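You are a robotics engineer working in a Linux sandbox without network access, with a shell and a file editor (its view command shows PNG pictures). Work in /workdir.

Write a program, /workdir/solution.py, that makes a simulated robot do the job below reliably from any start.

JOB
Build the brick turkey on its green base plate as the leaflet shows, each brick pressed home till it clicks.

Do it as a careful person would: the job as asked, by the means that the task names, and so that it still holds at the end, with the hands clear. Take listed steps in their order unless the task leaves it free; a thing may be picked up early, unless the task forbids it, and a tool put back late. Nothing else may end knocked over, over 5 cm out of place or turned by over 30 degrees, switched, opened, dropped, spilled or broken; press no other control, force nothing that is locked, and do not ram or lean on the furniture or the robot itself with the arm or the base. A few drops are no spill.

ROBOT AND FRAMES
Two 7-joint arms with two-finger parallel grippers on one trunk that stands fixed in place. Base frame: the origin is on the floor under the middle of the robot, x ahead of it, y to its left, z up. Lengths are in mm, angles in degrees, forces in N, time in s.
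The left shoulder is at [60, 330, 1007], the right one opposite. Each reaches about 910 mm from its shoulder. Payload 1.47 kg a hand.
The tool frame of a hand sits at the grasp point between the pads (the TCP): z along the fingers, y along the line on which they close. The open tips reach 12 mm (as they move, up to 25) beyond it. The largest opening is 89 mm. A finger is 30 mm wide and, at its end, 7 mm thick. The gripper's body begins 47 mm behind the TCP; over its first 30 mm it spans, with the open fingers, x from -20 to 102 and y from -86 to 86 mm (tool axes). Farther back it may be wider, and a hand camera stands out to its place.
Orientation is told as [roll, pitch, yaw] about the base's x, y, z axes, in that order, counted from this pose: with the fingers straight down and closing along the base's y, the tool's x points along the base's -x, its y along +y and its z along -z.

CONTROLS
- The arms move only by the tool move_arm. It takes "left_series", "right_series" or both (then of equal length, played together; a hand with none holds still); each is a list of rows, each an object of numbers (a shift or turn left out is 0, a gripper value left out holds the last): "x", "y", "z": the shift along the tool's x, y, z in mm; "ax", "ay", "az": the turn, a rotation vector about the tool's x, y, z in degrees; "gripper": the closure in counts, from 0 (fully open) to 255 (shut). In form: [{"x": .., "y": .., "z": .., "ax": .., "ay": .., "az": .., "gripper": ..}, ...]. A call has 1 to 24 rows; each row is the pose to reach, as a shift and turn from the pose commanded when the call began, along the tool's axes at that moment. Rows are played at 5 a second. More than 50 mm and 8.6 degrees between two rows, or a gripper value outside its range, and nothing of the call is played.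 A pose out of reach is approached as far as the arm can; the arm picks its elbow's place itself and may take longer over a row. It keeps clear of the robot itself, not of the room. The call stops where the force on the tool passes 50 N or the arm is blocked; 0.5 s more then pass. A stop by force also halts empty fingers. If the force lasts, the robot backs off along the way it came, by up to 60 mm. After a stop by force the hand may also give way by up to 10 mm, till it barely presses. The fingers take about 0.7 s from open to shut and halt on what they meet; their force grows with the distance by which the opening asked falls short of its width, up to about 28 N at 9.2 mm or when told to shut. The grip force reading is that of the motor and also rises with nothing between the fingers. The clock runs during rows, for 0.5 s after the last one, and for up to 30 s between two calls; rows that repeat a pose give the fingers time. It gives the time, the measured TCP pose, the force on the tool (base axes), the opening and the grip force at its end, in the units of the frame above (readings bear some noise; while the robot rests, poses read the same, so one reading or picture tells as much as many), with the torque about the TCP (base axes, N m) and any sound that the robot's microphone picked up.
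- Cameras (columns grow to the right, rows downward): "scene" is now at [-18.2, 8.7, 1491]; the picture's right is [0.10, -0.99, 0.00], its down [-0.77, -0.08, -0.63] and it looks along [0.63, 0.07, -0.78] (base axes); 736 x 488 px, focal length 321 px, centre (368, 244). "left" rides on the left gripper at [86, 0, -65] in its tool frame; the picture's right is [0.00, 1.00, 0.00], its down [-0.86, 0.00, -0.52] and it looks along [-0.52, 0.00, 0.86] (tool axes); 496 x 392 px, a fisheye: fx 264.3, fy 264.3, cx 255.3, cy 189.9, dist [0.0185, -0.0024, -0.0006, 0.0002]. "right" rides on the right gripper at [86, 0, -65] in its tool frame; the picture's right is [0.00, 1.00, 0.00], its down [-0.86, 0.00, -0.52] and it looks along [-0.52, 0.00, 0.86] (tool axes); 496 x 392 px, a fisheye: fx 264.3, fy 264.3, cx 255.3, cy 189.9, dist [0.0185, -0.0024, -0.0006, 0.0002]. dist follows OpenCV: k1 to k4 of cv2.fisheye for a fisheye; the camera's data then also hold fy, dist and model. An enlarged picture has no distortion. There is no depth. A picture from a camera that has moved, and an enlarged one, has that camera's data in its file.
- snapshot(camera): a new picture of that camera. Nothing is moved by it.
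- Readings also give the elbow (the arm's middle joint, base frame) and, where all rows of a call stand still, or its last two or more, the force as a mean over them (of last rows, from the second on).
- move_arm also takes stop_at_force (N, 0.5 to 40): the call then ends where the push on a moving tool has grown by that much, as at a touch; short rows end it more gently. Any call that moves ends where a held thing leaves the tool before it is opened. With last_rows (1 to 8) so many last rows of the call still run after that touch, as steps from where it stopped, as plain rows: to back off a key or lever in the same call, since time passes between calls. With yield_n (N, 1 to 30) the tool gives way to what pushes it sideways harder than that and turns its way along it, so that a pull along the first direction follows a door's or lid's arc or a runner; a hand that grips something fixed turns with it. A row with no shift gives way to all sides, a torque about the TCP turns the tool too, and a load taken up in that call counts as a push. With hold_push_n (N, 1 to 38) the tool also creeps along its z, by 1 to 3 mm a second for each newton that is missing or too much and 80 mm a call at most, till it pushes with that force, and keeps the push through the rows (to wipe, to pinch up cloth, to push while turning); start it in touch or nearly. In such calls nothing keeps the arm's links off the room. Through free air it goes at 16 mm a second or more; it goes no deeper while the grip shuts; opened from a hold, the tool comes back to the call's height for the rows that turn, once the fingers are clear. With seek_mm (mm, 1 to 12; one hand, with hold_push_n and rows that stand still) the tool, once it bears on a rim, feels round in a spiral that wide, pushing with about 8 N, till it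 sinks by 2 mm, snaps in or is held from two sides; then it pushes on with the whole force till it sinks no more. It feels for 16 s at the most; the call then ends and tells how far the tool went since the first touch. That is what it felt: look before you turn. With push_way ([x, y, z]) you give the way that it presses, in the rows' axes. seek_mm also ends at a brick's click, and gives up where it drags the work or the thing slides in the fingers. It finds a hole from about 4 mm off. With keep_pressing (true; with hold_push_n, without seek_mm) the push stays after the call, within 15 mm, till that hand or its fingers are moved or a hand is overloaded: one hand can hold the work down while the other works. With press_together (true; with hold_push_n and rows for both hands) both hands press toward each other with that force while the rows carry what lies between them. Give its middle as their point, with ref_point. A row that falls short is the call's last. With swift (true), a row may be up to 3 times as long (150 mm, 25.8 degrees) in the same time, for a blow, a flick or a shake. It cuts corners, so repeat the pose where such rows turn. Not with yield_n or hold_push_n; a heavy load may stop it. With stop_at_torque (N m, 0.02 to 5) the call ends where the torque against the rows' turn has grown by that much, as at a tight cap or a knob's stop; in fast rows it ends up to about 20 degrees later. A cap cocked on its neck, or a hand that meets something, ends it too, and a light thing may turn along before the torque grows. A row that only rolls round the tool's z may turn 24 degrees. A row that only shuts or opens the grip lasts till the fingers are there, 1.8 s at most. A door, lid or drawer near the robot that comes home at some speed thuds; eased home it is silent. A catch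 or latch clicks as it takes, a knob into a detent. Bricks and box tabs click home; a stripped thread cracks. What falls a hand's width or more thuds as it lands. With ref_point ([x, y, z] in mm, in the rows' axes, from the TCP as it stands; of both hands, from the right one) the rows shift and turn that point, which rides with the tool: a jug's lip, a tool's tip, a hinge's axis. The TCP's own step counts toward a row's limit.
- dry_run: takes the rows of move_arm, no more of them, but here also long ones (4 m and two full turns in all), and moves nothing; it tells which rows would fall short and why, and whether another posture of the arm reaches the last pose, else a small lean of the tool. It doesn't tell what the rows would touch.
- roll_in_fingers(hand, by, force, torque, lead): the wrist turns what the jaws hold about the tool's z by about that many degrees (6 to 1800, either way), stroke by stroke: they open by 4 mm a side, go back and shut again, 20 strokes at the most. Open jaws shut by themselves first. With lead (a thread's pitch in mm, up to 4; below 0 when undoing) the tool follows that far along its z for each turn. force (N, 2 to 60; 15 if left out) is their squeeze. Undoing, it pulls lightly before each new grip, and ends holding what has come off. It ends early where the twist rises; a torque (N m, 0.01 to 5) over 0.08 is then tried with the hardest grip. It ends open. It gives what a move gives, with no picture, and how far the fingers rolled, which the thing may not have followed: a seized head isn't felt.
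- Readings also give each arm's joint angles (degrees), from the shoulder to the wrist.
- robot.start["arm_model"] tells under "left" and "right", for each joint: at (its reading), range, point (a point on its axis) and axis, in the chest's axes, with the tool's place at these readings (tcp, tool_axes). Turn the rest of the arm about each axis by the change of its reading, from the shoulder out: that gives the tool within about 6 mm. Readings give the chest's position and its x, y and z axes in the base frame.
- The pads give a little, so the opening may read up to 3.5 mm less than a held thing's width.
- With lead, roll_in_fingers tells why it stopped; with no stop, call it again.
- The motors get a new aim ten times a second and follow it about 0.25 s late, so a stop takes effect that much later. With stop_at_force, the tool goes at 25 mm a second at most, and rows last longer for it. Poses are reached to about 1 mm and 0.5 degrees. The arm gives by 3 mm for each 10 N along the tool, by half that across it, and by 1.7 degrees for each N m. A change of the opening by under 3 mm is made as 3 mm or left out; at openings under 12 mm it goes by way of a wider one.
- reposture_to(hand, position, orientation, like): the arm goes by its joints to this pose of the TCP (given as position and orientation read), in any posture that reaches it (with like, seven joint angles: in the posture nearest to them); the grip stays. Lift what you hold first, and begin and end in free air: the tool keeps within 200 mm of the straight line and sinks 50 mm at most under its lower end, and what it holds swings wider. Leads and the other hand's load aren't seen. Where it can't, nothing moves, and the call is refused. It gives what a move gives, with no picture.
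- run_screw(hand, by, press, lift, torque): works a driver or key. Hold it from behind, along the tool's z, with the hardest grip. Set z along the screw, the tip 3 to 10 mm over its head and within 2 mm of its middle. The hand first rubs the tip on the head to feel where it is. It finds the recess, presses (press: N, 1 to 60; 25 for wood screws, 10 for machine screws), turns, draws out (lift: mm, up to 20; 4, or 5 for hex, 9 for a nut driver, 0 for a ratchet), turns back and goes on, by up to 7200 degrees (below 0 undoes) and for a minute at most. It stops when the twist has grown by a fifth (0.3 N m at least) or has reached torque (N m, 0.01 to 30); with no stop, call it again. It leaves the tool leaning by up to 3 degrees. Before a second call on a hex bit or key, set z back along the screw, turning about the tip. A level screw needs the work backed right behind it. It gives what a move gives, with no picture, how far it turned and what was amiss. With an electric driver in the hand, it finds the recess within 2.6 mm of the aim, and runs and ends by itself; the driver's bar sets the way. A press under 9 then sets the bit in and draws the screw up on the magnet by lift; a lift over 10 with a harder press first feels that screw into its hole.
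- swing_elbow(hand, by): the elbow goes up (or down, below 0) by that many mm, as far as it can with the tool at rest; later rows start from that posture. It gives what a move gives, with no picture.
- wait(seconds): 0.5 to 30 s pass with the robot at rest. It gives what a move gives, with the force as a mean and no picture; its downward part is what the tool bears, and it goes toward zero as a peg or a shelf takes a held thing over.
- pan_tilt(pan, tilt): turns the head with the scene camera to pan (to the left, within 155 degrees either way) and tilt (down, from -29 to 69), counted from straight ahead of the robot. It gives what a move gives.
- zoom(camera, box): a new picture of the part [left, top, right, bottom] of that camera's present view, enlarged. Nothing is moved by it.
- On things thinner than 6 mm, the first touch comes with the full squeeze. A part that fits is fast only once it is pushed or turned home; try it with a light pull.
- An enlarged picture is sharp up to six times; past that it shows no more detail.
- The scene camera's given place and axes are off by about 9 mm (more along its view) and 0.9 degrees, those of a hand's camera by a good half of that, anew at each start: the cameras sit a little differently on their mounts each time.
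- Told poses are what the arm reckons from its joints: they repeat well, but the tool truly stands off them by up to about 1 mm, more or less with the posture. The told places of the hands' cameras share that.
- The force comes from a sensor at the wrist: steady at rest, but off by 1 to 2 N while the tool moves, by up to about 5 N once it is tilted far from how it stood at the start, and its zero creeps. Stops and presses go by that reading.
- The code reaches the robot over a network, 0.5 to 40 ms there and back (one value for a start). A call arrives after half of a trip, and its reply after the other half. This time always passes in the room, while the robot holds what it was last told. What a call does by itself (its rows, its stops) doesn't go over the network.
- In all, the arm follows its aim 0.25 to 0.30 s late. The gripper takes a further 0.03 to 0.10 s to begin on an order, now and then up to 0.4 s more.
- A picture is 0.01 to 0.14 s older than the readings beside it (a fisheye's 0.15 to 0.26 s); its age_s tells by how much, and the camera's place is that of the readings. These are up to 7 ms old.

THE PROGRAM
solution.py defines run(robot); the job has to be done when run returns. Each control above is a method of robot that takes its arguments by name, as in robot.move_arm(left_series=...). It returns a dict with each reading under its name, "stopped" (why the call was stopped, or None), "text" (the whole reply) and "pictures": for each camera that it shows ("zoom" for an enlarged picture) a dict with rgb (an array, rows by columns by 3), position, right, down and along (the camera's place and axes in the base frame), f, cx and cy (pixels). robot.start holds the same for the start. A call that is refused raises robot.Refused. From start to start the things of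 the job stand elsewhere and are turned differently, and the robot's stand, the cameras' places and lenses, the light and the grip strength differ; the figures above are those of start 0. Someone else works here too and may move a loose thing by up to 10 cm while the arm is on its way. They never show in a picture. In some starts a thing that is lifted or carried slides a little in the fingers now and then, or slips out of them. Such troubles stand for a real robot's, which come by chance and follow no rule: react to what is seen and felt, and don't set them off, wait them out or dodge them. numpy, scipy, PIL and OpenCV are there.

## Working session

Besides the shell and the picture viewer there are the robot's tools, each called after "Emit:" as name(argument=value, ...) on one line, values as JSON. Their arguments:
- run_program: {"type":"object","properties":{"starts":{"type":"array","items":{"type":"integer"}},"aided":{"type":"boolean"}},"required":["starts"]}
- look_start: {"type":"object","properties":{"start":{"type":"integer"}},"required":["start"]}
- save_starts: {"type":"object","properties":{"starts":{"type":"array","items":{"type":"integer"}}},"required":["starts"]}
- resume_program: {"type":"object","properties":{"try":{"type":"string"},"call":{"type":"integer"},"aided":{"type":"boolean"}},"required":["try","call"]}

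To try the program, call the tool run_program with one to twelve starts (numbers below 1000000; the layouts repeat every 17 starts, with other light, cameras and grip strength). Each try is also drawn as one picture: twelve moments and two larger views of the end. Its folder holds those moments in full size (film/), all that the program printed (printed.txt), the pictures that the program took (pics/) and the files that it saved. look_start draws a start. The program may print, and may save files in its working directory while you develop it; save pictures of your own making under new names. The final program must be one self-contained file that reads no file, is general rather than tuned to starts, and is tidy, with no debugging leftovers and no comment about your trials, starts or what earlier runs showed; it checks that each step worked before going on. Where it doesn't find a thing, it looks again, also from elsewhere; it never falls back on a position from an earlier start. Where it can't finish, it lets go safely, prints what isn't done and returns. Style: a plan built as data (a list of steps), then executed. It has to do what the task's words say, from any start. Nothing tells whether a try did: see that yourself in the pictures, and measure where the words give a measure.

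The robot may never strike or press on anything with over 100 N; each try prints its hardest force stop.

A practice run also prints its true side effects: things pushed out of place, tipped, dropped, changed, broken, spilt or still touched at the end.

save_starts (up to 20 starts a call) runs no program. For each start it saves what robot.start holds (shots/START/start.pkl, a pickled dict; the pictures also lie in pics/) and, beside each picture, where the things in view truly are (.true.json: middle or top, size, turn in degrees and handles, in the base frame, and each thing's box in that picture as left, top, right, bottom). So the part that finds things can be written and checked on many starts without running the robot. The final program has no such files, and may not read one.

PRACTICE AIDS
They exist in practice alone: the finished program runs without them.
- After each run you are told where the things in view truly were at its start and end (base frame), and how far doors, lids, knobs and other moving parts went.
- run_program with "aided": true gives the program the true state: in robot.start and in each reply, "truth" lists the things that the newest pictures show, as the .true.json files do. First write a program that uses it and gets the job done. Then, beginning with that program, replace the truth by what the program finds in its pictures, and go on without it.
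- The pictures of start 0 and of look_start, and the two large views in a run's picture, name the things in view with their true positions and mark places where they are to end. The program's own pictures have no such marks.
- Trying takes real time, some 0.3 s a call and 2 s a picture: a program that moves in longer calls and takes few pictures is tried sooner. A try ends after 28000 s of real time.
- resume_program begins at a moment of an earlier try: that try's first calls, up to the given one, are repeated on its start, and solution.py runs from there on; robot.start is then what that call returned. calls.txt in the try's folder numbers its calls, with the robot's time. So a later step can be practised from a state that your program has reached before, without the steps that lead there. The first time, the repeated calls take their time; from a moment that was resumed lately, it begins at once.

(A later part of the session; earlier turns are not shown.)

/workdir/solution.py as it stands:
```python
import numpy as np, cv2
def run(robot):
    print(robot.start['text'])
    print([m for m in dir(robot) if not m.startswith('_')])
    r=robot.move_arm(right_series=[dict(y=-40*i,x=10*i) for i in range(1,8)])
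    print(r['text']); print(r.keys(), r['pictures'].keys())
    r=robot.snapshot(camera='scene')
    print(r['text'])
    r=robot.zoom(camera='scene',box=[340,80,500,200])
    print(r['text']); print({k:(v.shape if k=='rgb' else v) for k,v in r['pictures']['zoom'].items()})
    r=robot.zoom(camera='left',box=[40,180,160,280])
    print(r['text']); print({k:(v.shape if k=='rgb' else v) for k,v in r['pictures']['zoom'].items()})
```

View /workdir/runs/003_start0/film.png

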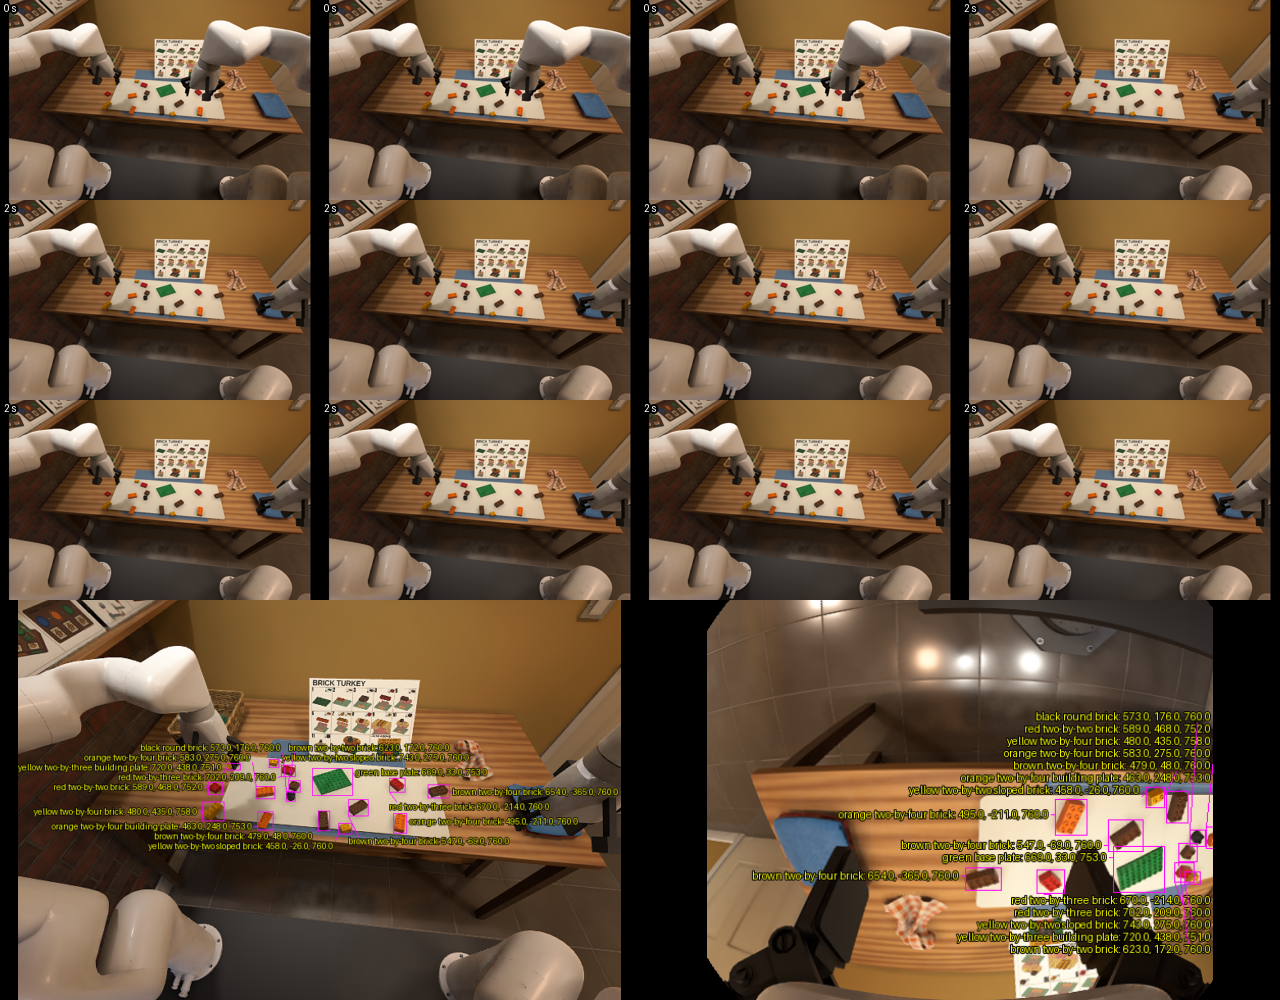

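View /workdir/runs/003_start0/pics/003_zoom.png

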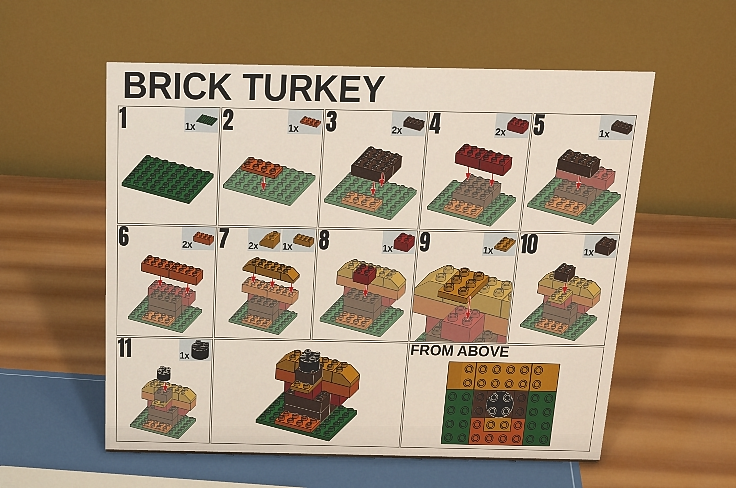

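View /workdir/runs/003_start0/pics/004_zoom.png

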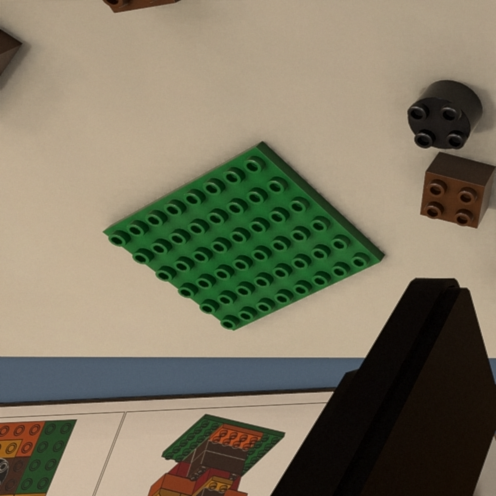

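```bash
cd /workdir; mkdir -p dev; cat > dev/base.py <<'EOF'
import numpy as np, cv2, pickle
from scipy.spatial.transform import Rotation as Rot
R0=np.diag([-1.,1,-1])
def rot(rpy): return Rot.from_euler('xyz',rpy,degrees=True).as_matrix()@R0
class Bot:
    def __init__(s,robot):
        s.r=robot; s.last=robot.start
    def pose(s,h): return np.array(s.last[h+'_position'],float),rot(s.last[h+'_orientation'])
    def rows(s,h,p,R,step=45,ang=8,grip=None):
        p0,Q=s.pose(h)
        d=Q.T@(np.array(p)-p0); w=np.degrees(Rot.from_matrix(Q.T@R).as_rotvec())
        n=int(max(1,np.ceil(np.linalg.norm(d)/step),np.ceil(np.linalg.norm(w)/ang)))
        out=[]
        for i in range(1,n+1):
            a=d*i/n;b=w*i/n
            r=dict(x=a[0],y=a[1],z=a[2],ax=b[0],ay=b[1],az=b[2]); r={k:float(v) for k,v in r.items()}
            if grip is not None: r['gripper']=grip
            out.append(r)
        return out
    def go(s,h,p,R,step=45,ang=8,grip=None,**kw):
        while True:
            rows=s.rows(h,p,R,step,ang,grip)
            s.last=s.r.move_arm(**{h+'_series':rows[:24]},**kw)
            if len(rows)<=24 or s.last['stopped']: return s.last
def project(pic,P):
    P=np.atleast_2d(P)-pic['position']
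    x,y,z=P@pic['right'],P@pic['down'],P@pic['along']
    if pic.get('model')=='fisheye':
        r=np.hypot(x,y); th=np.arctan2(r,z); k=pic['dist']
        td=th*(1+k[0]*th**2+k[1]*th**4+k[2]*th**6+k[3]*th**8)
        return np.c_[pic['cx']+pic['f']*td*x/np.maximum(r,1e-9),pic['cy']+pic['fy']*td*y/np.maximum(r,1e-9)]
    return np.c_[pic['cx']+pic['f']*x/z,pic['cy']+pic['f']*y/z]
EOF
cat dev/base.py > solution.py; cat >> solution.py <<'EOF'
def run(robot):
    b=Bot(robot)
    r=b.go('right',[640,-80,1000],rot([0,-25,0]))
    print(r['text'])
    robot.snapshot(camera='right')
    r=b.go('right',[740,-80,930],rot([0,-30,0]))
    print(r['text'])
    robot.snapshot(camera='right')
    robot.snapshot(camera='scene')
EOF
```

```text
(no output)
```

Emit:
run_program(starts=[0])

```text
start 0: the program ran to its end; ended at 3 s after 5 calls; force stops 0; side effects: none; picture: runs/004_start0/film.png
truly, at the start (base frame, mm): green base plate middle [669.0, 33.0, 753.0], turned -61.0 degrees; orange two-by-four building plate middle [463.0, 248.0, 753.0], turned 171.0 degrees; brown two-by-four brick middle [479.0, 48.0, 760.0], turned -170.0 degrees; brown two-by-four brick middle [654.0, -365.0, 760.0], turned 112.0 degrees; red two-by-three brick middle [670.0, -214.0, 760.0], turned 42.0 degrees; red two-by-three brick middle [702.0, 209.0, 760.0], turned -106.0 degrees; brown two-by-four brick middle [547.0, -69.0, 760.0], turned -49.0 degrees; orange two-by-four brick middle [495.0, -211.0, 760.0], turned -11.0 degrees; orange two-by-four brick middle [583.0, 275.0, 760.0], turned 108.0 degrees; yellow two-by-four brick middle [480.0, 435.0, 758.0], turned -30.0 degrees; yellow two-by-two sloped brick middle [458.0, -26.0, 760.0], turned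 26.0 degrees; yellow two-by-two sloped brick middle [743.0, 275.0, 760.0], turned -7.0 degrees; red two-by-two brick middle [589.0, 468.0, 752.0], turned -26.0 degrees; yellow two-by-three building plate middle [720.0, 438.0, 751.0], turned -59.0 degrees; brown two-by-two brick middle [623.0, 172.0, 760.0], turned -18.0 degrees; black round brick middle [573.0, 176.0, 760.0], turned -92.0 degrees
truly, at the end (base frame, mm): green base plate middle [669.0, 33.0, 753.0], turned -61.0 degrees; orange two-by-four building plate middle [463.0, 248.0, 753.0], turned 171.0 degrees; brown two-by-four brick middle [479.0, 48.0, 760.0], turned -170.0 degrees; brown two-by-four brick middle [654.0, -365.0, 760.0], turned 112.0 degrees; red two-by-three brick middle [670.0, -214.0, 760.0], turned 42.0 degrees; red two-by-three brick middle [702.0, 209.0, 760.0], turned -106.0 degrees; brown two-by-four brick middle [547.0, -69.0, 760.0], turned -49.0 degrees; orange two-by-four brick middle [495.0, -211.0, 760.0], turned -11.0 degrees; orange two-by-four brick middle [583.0, 275.0, 760.0], turned 108.0 degrees; yellow two-by-four brick middle [480.0, 435.0, 758.0], turned -30.0 degrees; yellow two-by-two sloped brick middle [458.0, -26.0, 760.0], turned 26.0 degrees; yellow two-by-two sloped brick middle [743.0, 275.0, 760.0], turned -7.0 degrees; red two-by-two brick middle [589.0, 468.0, 752.0], turned -26.0 degrees; yellow two-by-three building plate middle [720.0, 438.0, 751.0], turned -59.0 degrees; brown two-by-two brick middle [623.0, 172.0, 760.0], turned -18.0 degrees; black round brick middle [573.0, 176.0, 760.0], turned -92.0 degrees
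clock: 2.0
left_position: [470.6, 339.4, 1006.0]
left_orientation: [0.0, 0.0, 0.0]
left_ft_force: [0.1, 0.2, 0.2]
left_moment: [-0.03, 0.01, 0.0]
left_width: 88.8
left_grasp_force: 0.0
left_joint angles: [72.6, -31.5, -61.3, 122.3, -28.2, 75.9, -157.3]
left_elbow: [65.0, 469.1, 1270.1]
right_position: [640.1, -80.2, 1000.7]
right_orientation: [0.0, -24.9, 0.0]
right_ft_force: [0.3, -0.2, 0.5]
right_moment: [0.02, 0.05, 0.01]
right_width: 88.8
right_grasp_force: 0.1
right_joint angles: [52.0, 16.5, -29.0, 101.2, -3.8, 41.6, -152.1]
right_elbow: [159.0, -245.0, 1275.0]
right joints allow a turn about the tool's z of: [360.0, -20.0]
chest position: [-0.2, 0.1, 1007.0]
chest axes: [[1.0, 0.0, 0.0], [0.0, 1.0, 0.0], [0.0, 0.0, 1.0]]
head pan, tilt: [5.9, 50.9]
clock: 3.2
left_position: [470.6, 339.4, 1005.9]
left_orientation: [0.0, 0.0, 0.0]
left_ft_force: [0.2, 0.2, 0.0]
left_moment: [-0.02, 0.03, 0.0]
left_width: 88.8
left_grasp_force: 0.1
left_joint angles: [72.6, -31.5, -61.3, 122.3, -28.2, 75.9, -157.3]
left_elbow: [65.0, 469.1, 1270.1]
right_position: [740.0, -79.4, 930.4]
right_orientation: [0.0, -29.8, -0.1]
right_ft_force: [0.3, 0.0, -0.3]
right_moment: [0.01, 0.01, 0.0]
right_width: 88.8
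right_grasp_force: 0.0
right_joint angles: [42.2, 37.1, -25.5, 86.1, 5.4, 32.2, -158.7]
right_elbow: [234.0, -203.1, 1211.9]
right joints allow a turn about the tool's z of: [360.0, -40.0]
chest position: [-0.2, 0.1, 1007.0]
chest axes: [[1.0, 0.0, 0.0], [0.0, 1.0, -0.0001], [0.0, 0.0001, 1.0]]
head pan, tilt: [5.9, 50.9]
```

```bash
cd /workdir; ls runs/004_start0/pics; python3 -c "
import cv2,glob
import numpy as np
fs=sorted(glob.glob('runs/004_start0/pics/00[1-9]_right.png'))
cv2.imwrite('pics/a.png',np.hstack([cv2.imread(f) for f in fs]))"
```

```text
000_left.json
000_left.png
000_right.json
000_right.png
000_scene.json
000_scene.png
002_right.json
002_right.png
004_right.json
004_right.png
005_scene.json
005_scene.png
```

View /workdir/pics/a.png

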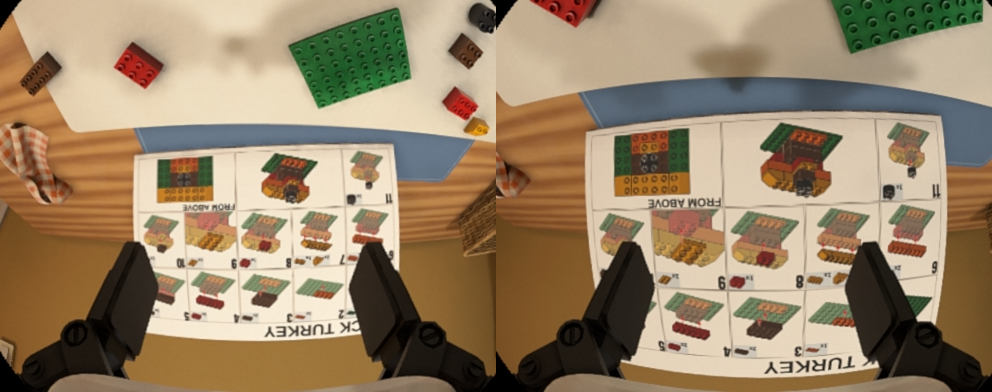

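```bash
cd /workdir; cat dev/base.py > solution.py; cat >> solution.py <<'EOF'
def run(robot):
    b=Bot(robot)
    r=b.go('right',[640,-80,1000],rot([0,-25,0]))
    r=b.go('right',[740,-80,930],rot([0,-30,0]))
    for box in ([90,120,240,215],[230,115,380,210],[365,110,455,205],[90,200,160,290],[150,200,235,290],[228,200,310,290],[300,200,385,290]):
        robot.zoom(camera='right',box=box)
    r=b.go('right',[760,-40,1030],rot([0,-55,0]))
    robot.snapshot(camera='right')
    for x in range(110,400,70):
        for y in (90,160):
            robot.zoom(camera='right',box=[x,y,x+100,y+100])
EOF
```

```text
(no output)
```

Emit:
run_program(starts=[0])

```text
start 0: the program ran to its end; ended at 7 s after 21 calls; force stops 0; side effects: none; picture: runs/005_start0/film.png
truly, at the start (base frame, mm): green base plate middle [669.0, 33.0, 753.0], turned -61.0 degrees; orange two-by-four building plate middle [463.0, 248.0, 753.0], turned 171.0 degrees; brown two-by-four brick middle [479.0, 48.0, 760.0], turned -170.0 degrees; brown two-by-four brick middle [654.0, -365.0, 760.0], turned 112.0 degrees; red two-by-three brick middle [670.0, -214.0, 760.0], turned 42.0 degrees; red two-by-three brick middle [702.0, 209.0, 760.0], turned -106.0 degrees; brown two-by-four brick middle [547.0, -69.0, 760.0], turned -49.0 degrees; orange two-by-four brick middle [495.0, -211.0, 760.0], turned -11.0 degrees; orange two-by-four brick middle [583.0, 275.0, 760.0], turned 108.0 degrees; yellow two-by-four brick middle [480.0, 435.0, 758.0], turned -30.0 degrees; yellow two-by-two sloped brick middle [458.0, -26.0, 760.0], turned 26.0 degrees; yellow two-by-two sloped brick middle [743.0, 275.0, 760.0], turned -7.0 degrees; red two-by-two brick middle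 [589.0, 468.0, 752.0], turned -26.0 degrees; yellow two-by-three building plate middle [720.0, 438.0, 751.0], turned -59.0 degrees; brown two-by-two brick middle [623.0, 172.0, 760.0], turned -18.0 degrees; black round brick middle [573.0, 176.0, 760.0], turned -92.0 degrees
truly, at the end (base frame, mm): green base plate middle [669.0, 33.0, 753.0], turned -61.0 degrees; orange two-by-four building plate middle [463.0, 248.0, 753.0], turned 171.0 degrees; brown two-by-four brick middle [479.0, 48.0, 760.0], turned -170.0 degrees; brown two-by-four brick middle [654.0, -365.0, 760.0], turned 112.0 degrees; red two-by-three brick middle [670.0, -214.0, 760.0], turned 42.0 degrees; red two-by-three brick middle [702.0, 209.0, 760.0], turned -106.0 degrees; brown two-by-four brick middle [547.0, -69.0, 760.0], turned -49.0 degrees; orange two-by-four brick middle [495.0, -211.0, 760.0], turned -11.0 degrees; orange two-by-four brick middle [583.0, 275.0, 760.0], turned 108.0 degrees; yellow two-by-four brick middle [480.0, 435.0, 758.0], turned -30.0 degrees; yellow two-by-two sloped brick middle [458.0, -26.0, 760.0], turned 26.0 degrees; yellow two-by-two sloped brick middle [743.0, 275.0, 760.0], turned -7.0 degrees; red two-by-two brick middle [589.0, 468.0, 752.0], turned -26.0 degrees; yellow two-by-three building plate middle [720.0, 438.0, 751.0], turned -59.0 degrees; brown two-by-two brick middle [623.0, 172.0, 760.0], turned -18.0 degrees; black round brick middle [573.0, 176.0, 760.0], turned -92.0 degrees
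```

```bash
cd /workdir; ls runs/005_start0/pics | grep png; python3 -c "
import cv2,glob
import numpy as np
fs=sorted(glob.glob('runs/005_start0/pics/*_zoom.png'))
ims=[cv2.rotate(cv2.imread(f),cv2.ROTATE_180) for f in fs]
print([i.shape for i in ims])
ims=[cv2.resize(i,(496,496)) if i.shape[:2]!=(496,496) else i for i in ims]
cv2.imwrite('pics/a.png',np.vstack([np.hstack(ims[:3]),np.hstack(ims[3:6])]))
cv2.imwrite('pics/b.png',np.vstack([np.hstack(ims[8::2][::-1]),np.hstack(ims[7::2][::-1])]))
"
```

```text
000_left.png
000_right.png
000_scene.png
003_zoom.png
004_zoom.png
005_zoom.png
006_zoom.png
007_zoom.png
008_zoom.png
009_zoom.png
012_right.png
013_zoom.png
014_zoom.png
015_zoom.png
016_zoom.png
017_zoom.png
018_zoom.png
019_zoom.png
020_zoom.png
021_zoom.png
022_zoom.png
[(496, 496, 3), (496, 496, 3), (496, 496, 3), (496, 496, 3), (496, 496, 3), (496, 496, 3), (496, 496, 3), (496, 496, 3), (496, 496, 3), (496, 496, 3), (496, 496, 3), (496, 496, 3), (496, 496, 3), (496, 496, 3), (496, 496, 3), (496, 496, 3), (496, 496, 3)]
```

View /workdir/pics/a.png

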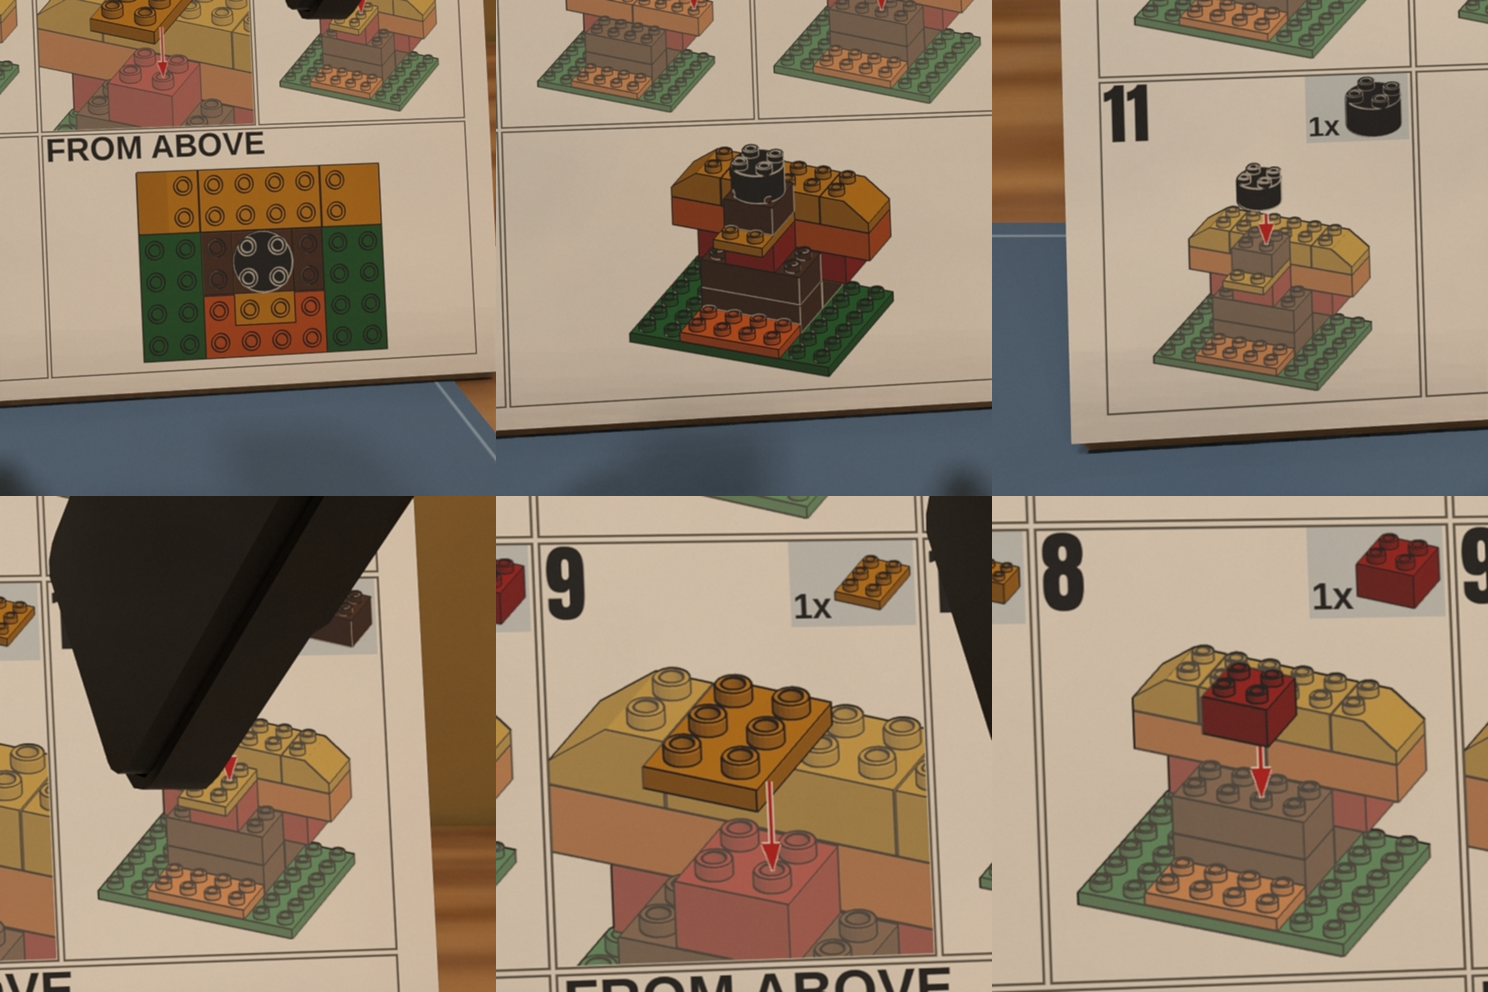

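View /workdir/pics/b.png

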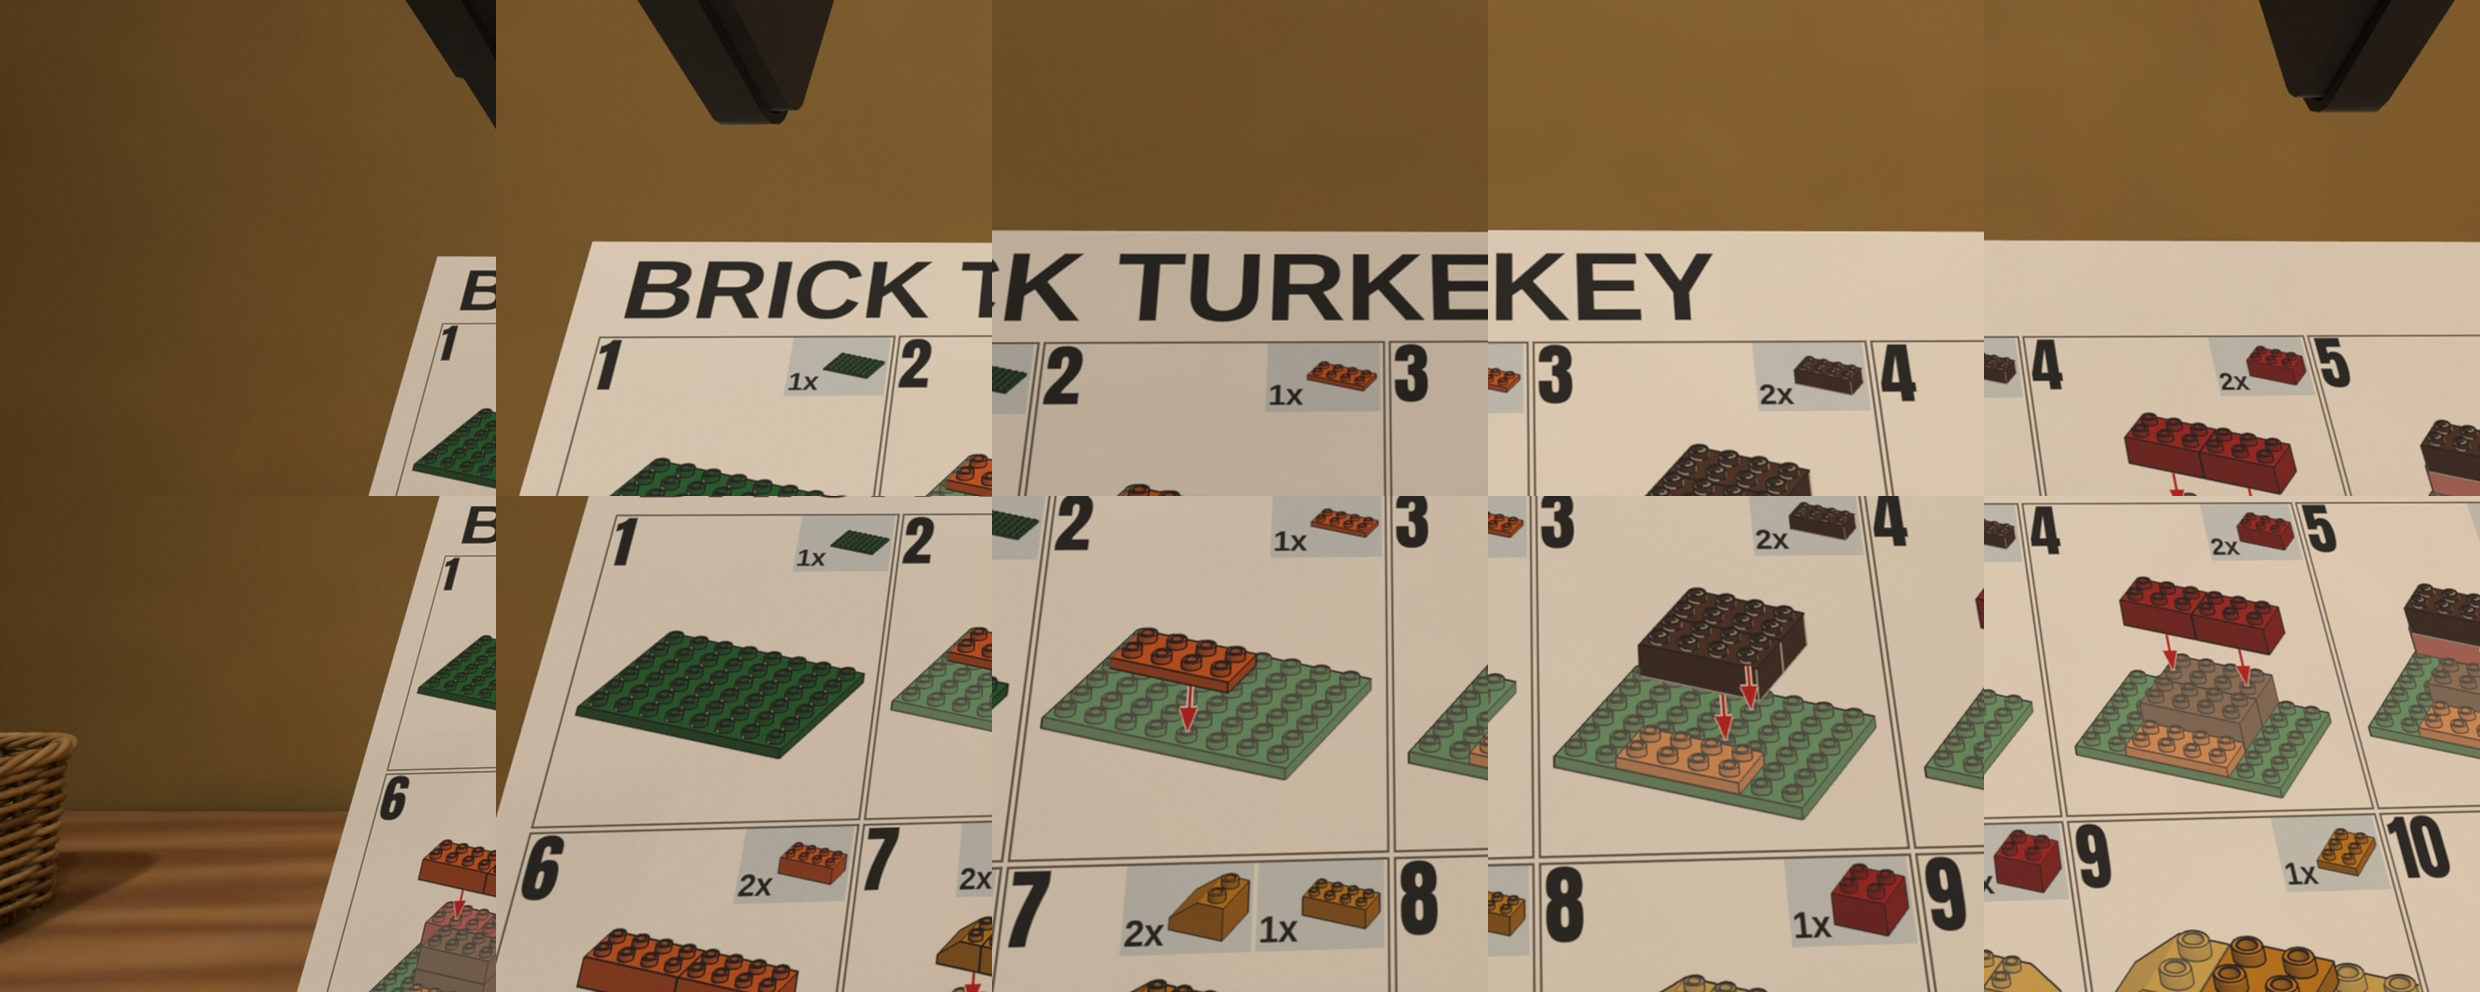

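```bash
cd /workdir; python3 -c "
import cv2,pickle
import numpy as np
ims=[]
for s in range(16):
    d=pickle.load(open(f'shots/{s+1}/start.pkl','rb'))
    im=d['pictures']['scene']['rgb'][:,:,::-1][40:360,60:700].copy()
    cv2.putText(im,str(s+1),(5,25),0,0.9,(255,255,255),2)
    ims.append(cv2.resize(im,(480,240),interpolation=cv2.INTER_AREA))
cv2.imwrite('pics/a.png',np.vstack([np.hstack(ims[i:i+4]) for i in range(0,16,4)]))
"
cat dev/base.py > solution.py; cat >> solution.py <<'EOF'
def run(robot):
    b=Bot(robot)
    r=b.go('right',[640,-80,1000],rot([0,-25,0]))
    r=b.go('right',[760,-40,1030],rot([0,-55,0]))
    for box in ([75,90,155,170],[290,20,390,120],[230,20,330,120],[70,20,170,120]):
        robot.zoom(camera='right',box=box)
    r=b.go('right',[500,-40,1030],rot([0,0,0]))
    for h,sy in (('right',-330),('left',330)):
        p0,Q=b.pose(h)
        for yaw in (0,):
            for a in (0,30 if h=='right' else -30):
                for rad in (690,710,720,730,740):
                    p=np.array([60+rad*np.cos(np.radians(a)),sy+rad*np.sin(np.radians(a)),790])
                    rows=b.rows(h,p,rot([0,0,yaw]),step=4000,ang=400)
                    r=robot.dry_run(**{h+'_series':rows})
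                    print(h,a,rad,r['text'], list(r.keys()))
EOF
```

```text
(no output)
```

View /workdir/pics/a.png

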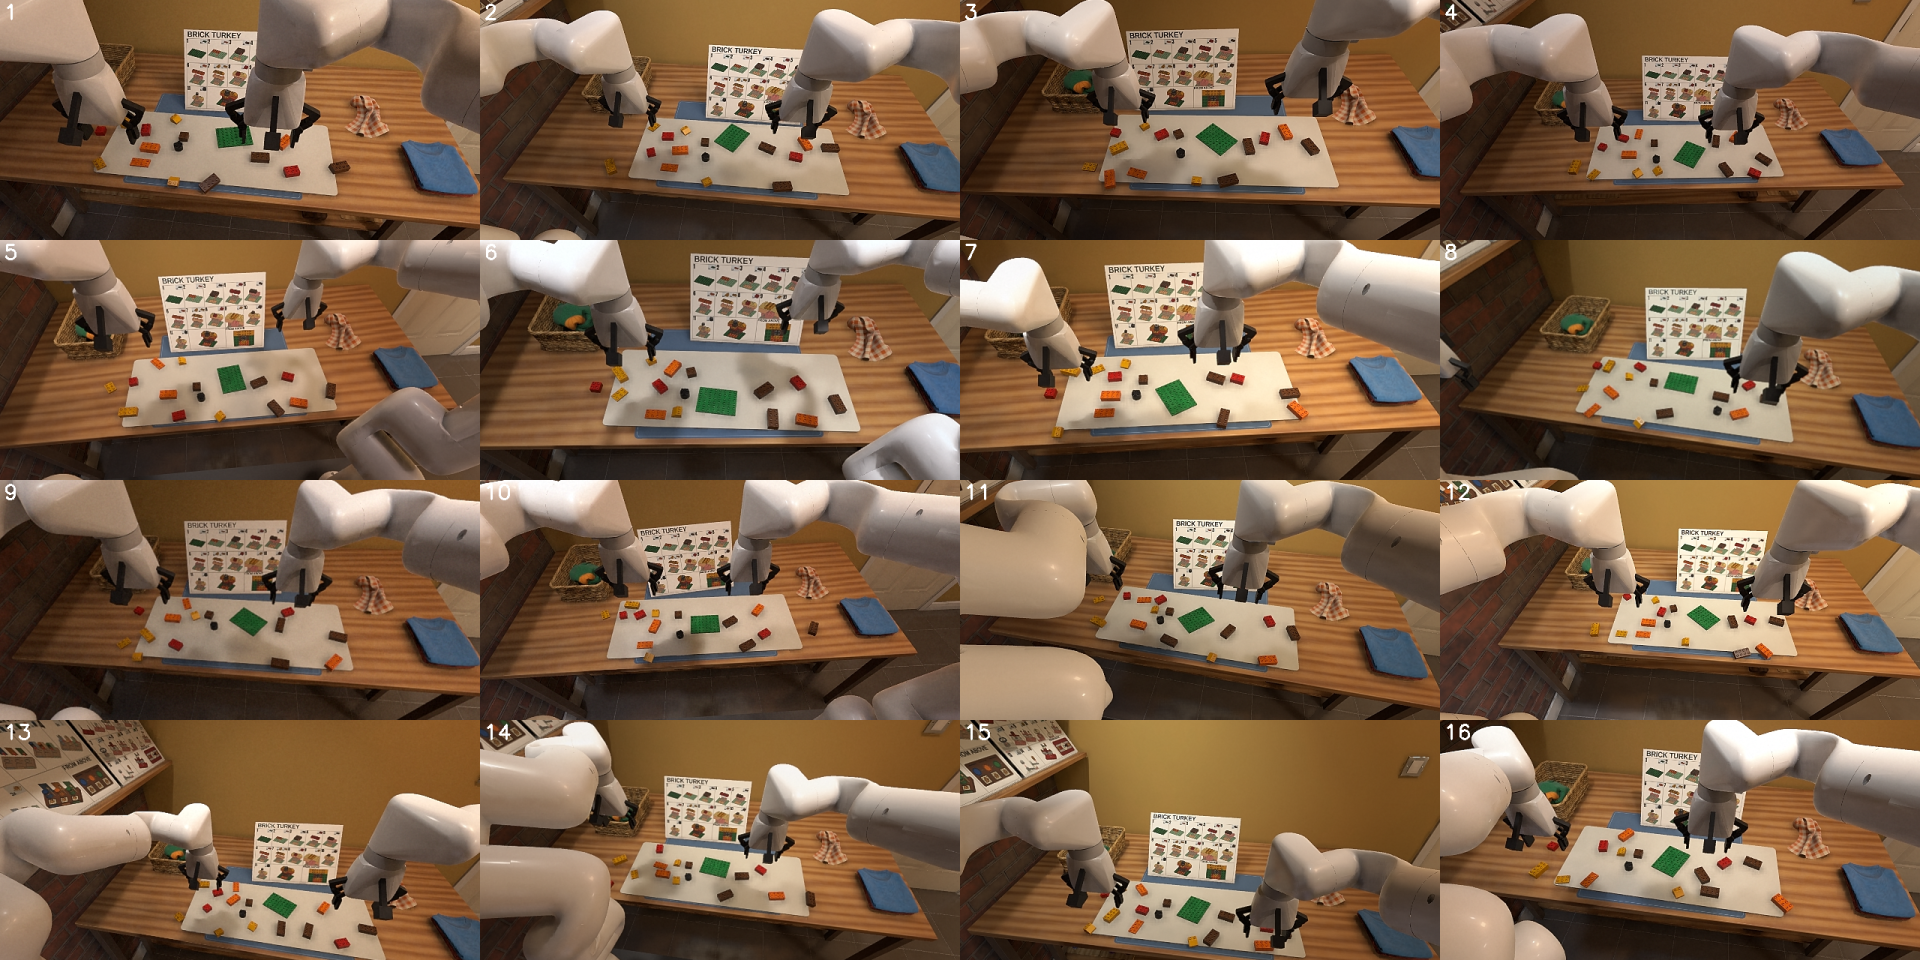

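Emit:
run_program(starts=[0])

```text
start 0: the program ran to its end; ended at 7 s after 27 calls; force stops 0; side effects: none; picture: runs/006_start0/film.png
truly, at the start (base frame, mm): green base plate middle [669.0, 33.0, 753.0], turned -61.0 degrees; orange two-by-four building plate middle [463.0, 248.0, 753.0], turned 171.0 degrees; brown two-by-four brick middle [479.0, 48.0, 760.0], turned -170.0 degrees; brown two-by-four brick middle [654.0, -365.0, 760.0], turned 112.0 degrees; red two-by-three brick middle [670.0, -214.0, 760.0], turned 42.0 degrees; red two-by-three brick middle [702.0, 209.0, 760.0], turned -106.0 degrees; brown two-by-four brick middle [547.0, -69.0, 760.0], turned -49.0 degrees; orange two-by-four brick middle [495.0, -211.0, 760.0], turned -11.0 degrees; orange two-by-four brick middle [583.0, 275.0, 760.0], turned 108.0 degrees; yellow two-by-four brick middle [480.0, 435.0, 758.0], turned -30.0 degrees; yellow two-by-two sloped brick middle [458.0, -26.0, 760.0], turned 26.0 degrees; yellow two-by-two sloped brick middle [743.0, 275.0, 760.0], turned -7.0 degrees; red two-by-two brick middle [589.0, 468.0, 752.0], turned -26.0 degrees; yellow two-by-three building plate middle [720.0, 438.0, 751.0], turned -59.0 degrees; brown two-by-two brick middle [623.0, 172.0, 760.0], turned -18.0 degrees; black round brick middle [573.0, 176.0, 760.0], turned -92.0 degrees
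truly, at the end (base frame, mm): green base plate middle [669.0, 33.0, 753.0], turned -61.0 degrees; orange two-by-four building plate middle [463.0, 248.0, 753.0], turned 171.0 degrees; brown two-by-four brick middle [479.0, 48.0, 760.0], turned -170.0 degrees; brown two-by-four brick middle [654.0, -365.0, 760.0], turned 112.0 degrees; red two-by-three brick middle [670.0, -214.0, 760.0], turned 42.0 degrees; red two-by-three brick middle [702.0, 209.0, 760.0], turned -106.0 degrees; brown two-by-four brick middle [547.0, -69.0, 760.0], turned -49.0 degrees; orange two-by-four brick middle [495.0, -211.0, 760.0], turned -11.0 degrees; orange two-by-four brick middle [583.0, 275.0, 760.0], turned 108.0 degrees; yellow two-by-four brick middle [480.0, 435.0, 758.0], turned -30.0 degrees; yellow two-by-two sloped brick middle [458.0, -26.0, 760.0], turned 26.0 degrees; yellow two-by-two sloped brick middle [743.0, 275.0, 760.0], turned -7.0 degrees; red two-by-two brick middle [589.0, 468.0, 752.0], turned -26.0 degrees; yellow two-by-three building plate middle [720.0, 438.0, 751.0], turned -59.0 degrees; brown two-by-two brick middle [623.0, 172.0, 760.0], turned -18.0 degrees; black round brick middle [573.0, 176.0, 760.0], turned -92.0 degrees
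ht hand would fall short: row 1 (row 1: the arm is stretched; short by 24.0 mm and 0.0 degrees; no clear posture reaches the last pose from here; it does with the tool turned by [21.0, -21.0, 0.0] degrees about the base axes) ['stopped', 'text', 'right hand would fall short', 'pictures']
left 0 690 every row is in reach ['stopped', 'text', 'every row is in reach', 'pictures']
left 0 710 every row is in reach ['stopped', 'text', 'every row is in reach', 'pictures']
left 0 720 every row is in reach ['stopped', 'text', 'every row is in reach', 'pictures']
left 0 730 left hand would fall short: row 1 (row 1: the arm is stretched; short by 8.0 mm and 0.0 degrees; no clear posture reaches the last pose from here; it does with the tool turned by [0.0, -15.0, 0.0] degrees about the base axes) ['stopped', 'text', 'left hand would fall short', 'pictures']
left 0 740 left hand would fall short: row 1 (row 1: the arm is stretched; short by 20.0 mm and 0.0 degrees; no clear posture reaches the last pose from here; it does with the tool turned by [0.0, -15.0, 0.0] degrees about the base axes) ['stopped', 'text', 'left hand would fall short', 'pictures']
left -30 690 left hand would fall short: row 1 (row 1: joint 1 at its end (1 is at the shoulder); short by 16.0 mm and 0.0 degrees; another posture of the arm reaches the last pose) ['stopped', 'text', 'left hand would fall short', 'pictures']
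left -30 710 left hand would fall short: row 1 (row 1: the arm would meet the other arm; short by 12.0 mm and 0.0 degrees; another posture of the arm reaches the last pose) ['stopped', 'text', 'left hand would fall short', 'pictures']
left -30 720 left hand would fall short: row 1 (row 1: the arm would meet the other arm; short by 24.0 mm and 0.0 degrees; another posture of the arm reaches the last pose) ['stopped', 'text', 'left hand would fall short', 'pictures']
left -30 730 left hand would fall short: row 1 (row 1: the arm would meet the other arm; short by 33.0 mm and 0.0 degrees; no clear posture reaches the last pose from here; it does with the tool turned by [0.0, -15.0, 0.0] degrees about the base axes) ['stopped', 'text', 'left hand would fall short', 'pictures']
left -30 740 left hand would fall short: row 1 (row 1: the arm would meet the other arm; short by 43.0 mm and 0.0 degrees; no clear posture reaches the last pose from here; it does with the tool turned by [0.0, -30.0, 0.0] degrees about the base axes) ['stopped', 'text', 'left hand would fall short', 'pictures']
```

```bash
cd /workdir; python3 -c "
import cv2,glob
import numpy as np
fs=sorted(glob.glob('runs/006_start0/pics/*_zoom.png'))
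ims=[cv2.rotate(cv2.imread(f),cv2.ROTATE_180) for f in fs]
cv2.imwrite('pics/a.png',np.hstack(ims))
"; cut -c1-200 runs/006_start0/printed.txt | head -12
```

```text
right 0 690 every row is in reach ['stopped', 'text', 'every row is in reach', 'pictures']
right 0 710 every row is in reach ['stopped', 'text', 'every row is in reach', 'pictures']
right 0 720 every row is in reach ['stopped', 'text', 'every row is in reach', 'pictures']
right 0 730 right hand would fall short: row 1 (row 1: joint 7 at its end (1 is at the shoulder); short by 9.0 mm and 0.0 degrees; no clear posture reaches the last pose from here; it does with the to
right 0 740 right hand would fall short: row 1 (row 1: joint 7 at its end (1 is at the shoulder); short by 25.0 mm and 0.0 degrees; no clear posture reaches the last pose from here; it does with the t
right 30 690 every row is in reach ['stopped', 'text', 'every row is in reach', 'pictures']
right 30 710 every row is in reach ['stopped', 'text', 'every row is in reach', 'pictures']
right 30 720 every row is in reach ['stopped', 'text', 'every row is in reach', 'pictures']
right 30 730 right hand would fall short: row 1 (row 1: the arm is stretched; short by 10.0 mm and 0.0 degrees; no clear posture reaches the last pose from here; it does with the tool turned by [11.0,
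right 30 740 right hand would fall short: row 1 (row 1: the arm is stretched; short by 24.0 mm and 0.0 degrees; no clear posture reaches the last pose from here; it does with the tool turned by [21.0,
left 0 690 every row is in reach ['stopped', 'text', 'every row is in reach', 'pictures']
left 0 710 every row is in reach ['stopped', 'text', 'every row is in reach', 'pictures']
```

View /workdir/pics/a.png

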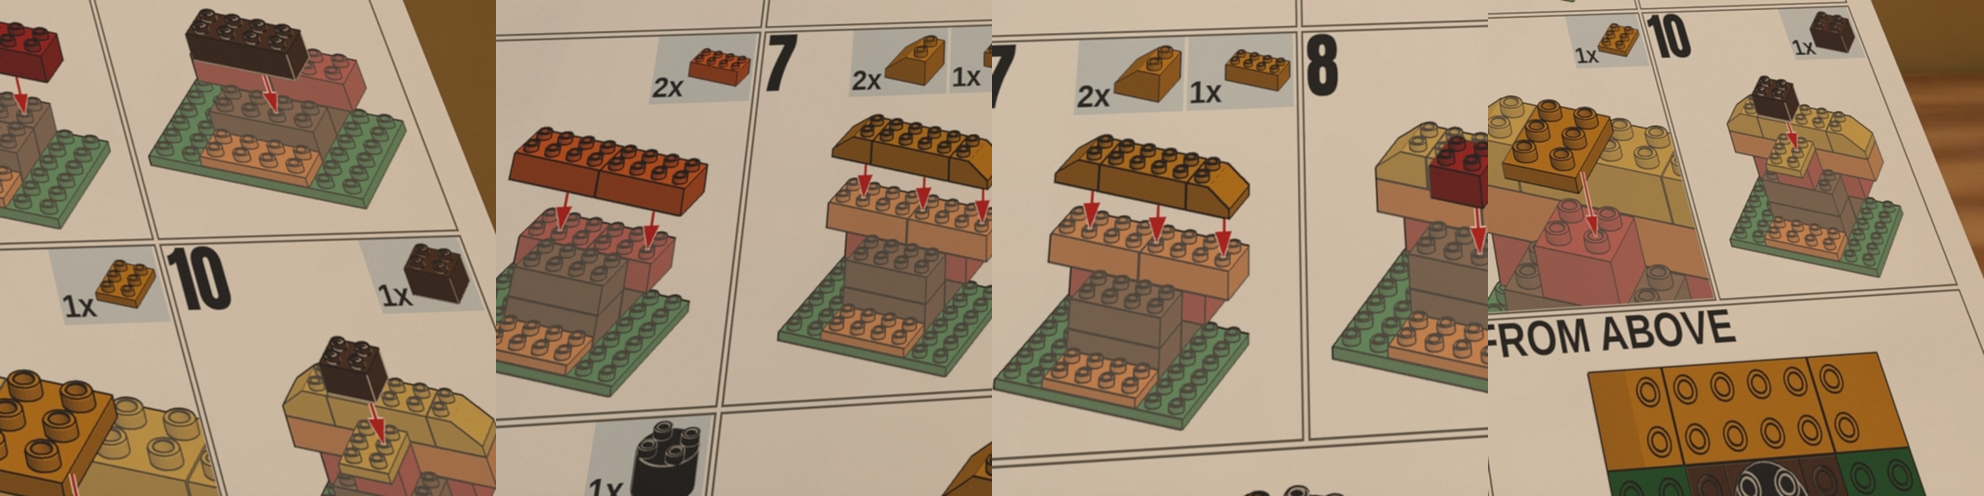

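```bash
cd /workdir; cat dev/base.py > solution.py; cat >> solution.py <<'EOF'
import time
def short(r,h):
    return f"t={r['clock']} p={r[h+'_position']} o={r[h+'_orientation']} F={r[h+'_ft_force']} M={r[h+'_moment']} w={r[h+'_width']} g={r[h+'_grasp_force']} stop={r['stopped']} "+str({k:v for k,v in r.items() if not k.startswith(('left','right','chest','head')) and k not in('text','truth','pictures','clock','stopped')})
def run(robot):
    b=Bot(robot); h='right'
    t0=time.time()
    R=rot([0,0,0])
    b.go(h,[560,-300,850],R)
    for g in (0,40,70,110,140,165,200,255):
        r=b.go(h,[560,-300,785],R,grip=g)
        r=b.last=robot.move_arm(right_series=[dict(gripper=g)]*4)
        print(g,short(r,h))
        r=b.go(h,[560,-300,750],R,step=2,stop_at_force=3)
        print('   touch',short(r,h))
    b.go(h,[560,-300,850],R,grip=0)
    print('real',time.time()-t0)
    R=rot([0,0,-49])
    b.go(h,[547,-69,850],R,grip=90)
    t0=time.time()
    robot.snapshot(camera=h)
    robot.zoom(camera=h,box=[195,90,315,210])
    print('real 2 pics',time.time()-t0)
    r=b.go(h,[547,-69,779],R,grip=90); print(short(r,h))
    robot.snapshot(camera=h)
    r=b.last=robot.move_arm(right_series=[dict(gripper=255)]); print(short(r,h))
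    r=b.go(h,[547,-69,850],R); print(short(r,h))
    robot.snapshot(camera=h)
    robot.zoom(camera=h,box=[155,170,355,370])
    yaw=-61; c,s=np.cos(np.radians(yaw)),np.sin(np.radians(yaw))
    R=rot([0,0,yaw])
    r=b.go(h,[669,33,815],R); r=b.go(h,[669,33,800],R);print(short(r,h))
    robot.snapshot(camera=h)
    robot.zoom(camera=h,box=[155,130,355,330])
    r=b.go(h,[669,33,780],R,step=1,stop_at_force=3); print(short(r,h))
    for i in range(3):
        r=b.last=robot.move_arm(right_series=[dict(z=0)]*8,hold_push_n=10+8*i); print(short(r,h))
    print(r['text'])
    robot.zoom(camera=h,box=[155,170,355,370])
    r=b.last=robot.move_arm(right_series=[dict(gripper=90)]); print(short(r,h))
    r=b.go(h,[669,33,880],R); print(short(r,h))
    r=robot.snapshot(camera=h)
    print([t for t in r['truth'] if 'brown two-by-four' in t['name'] or 'green' in t['name']] if isinstance(r['truth'],list) else r['truth'])
EOF
```

```text
(no output)
```

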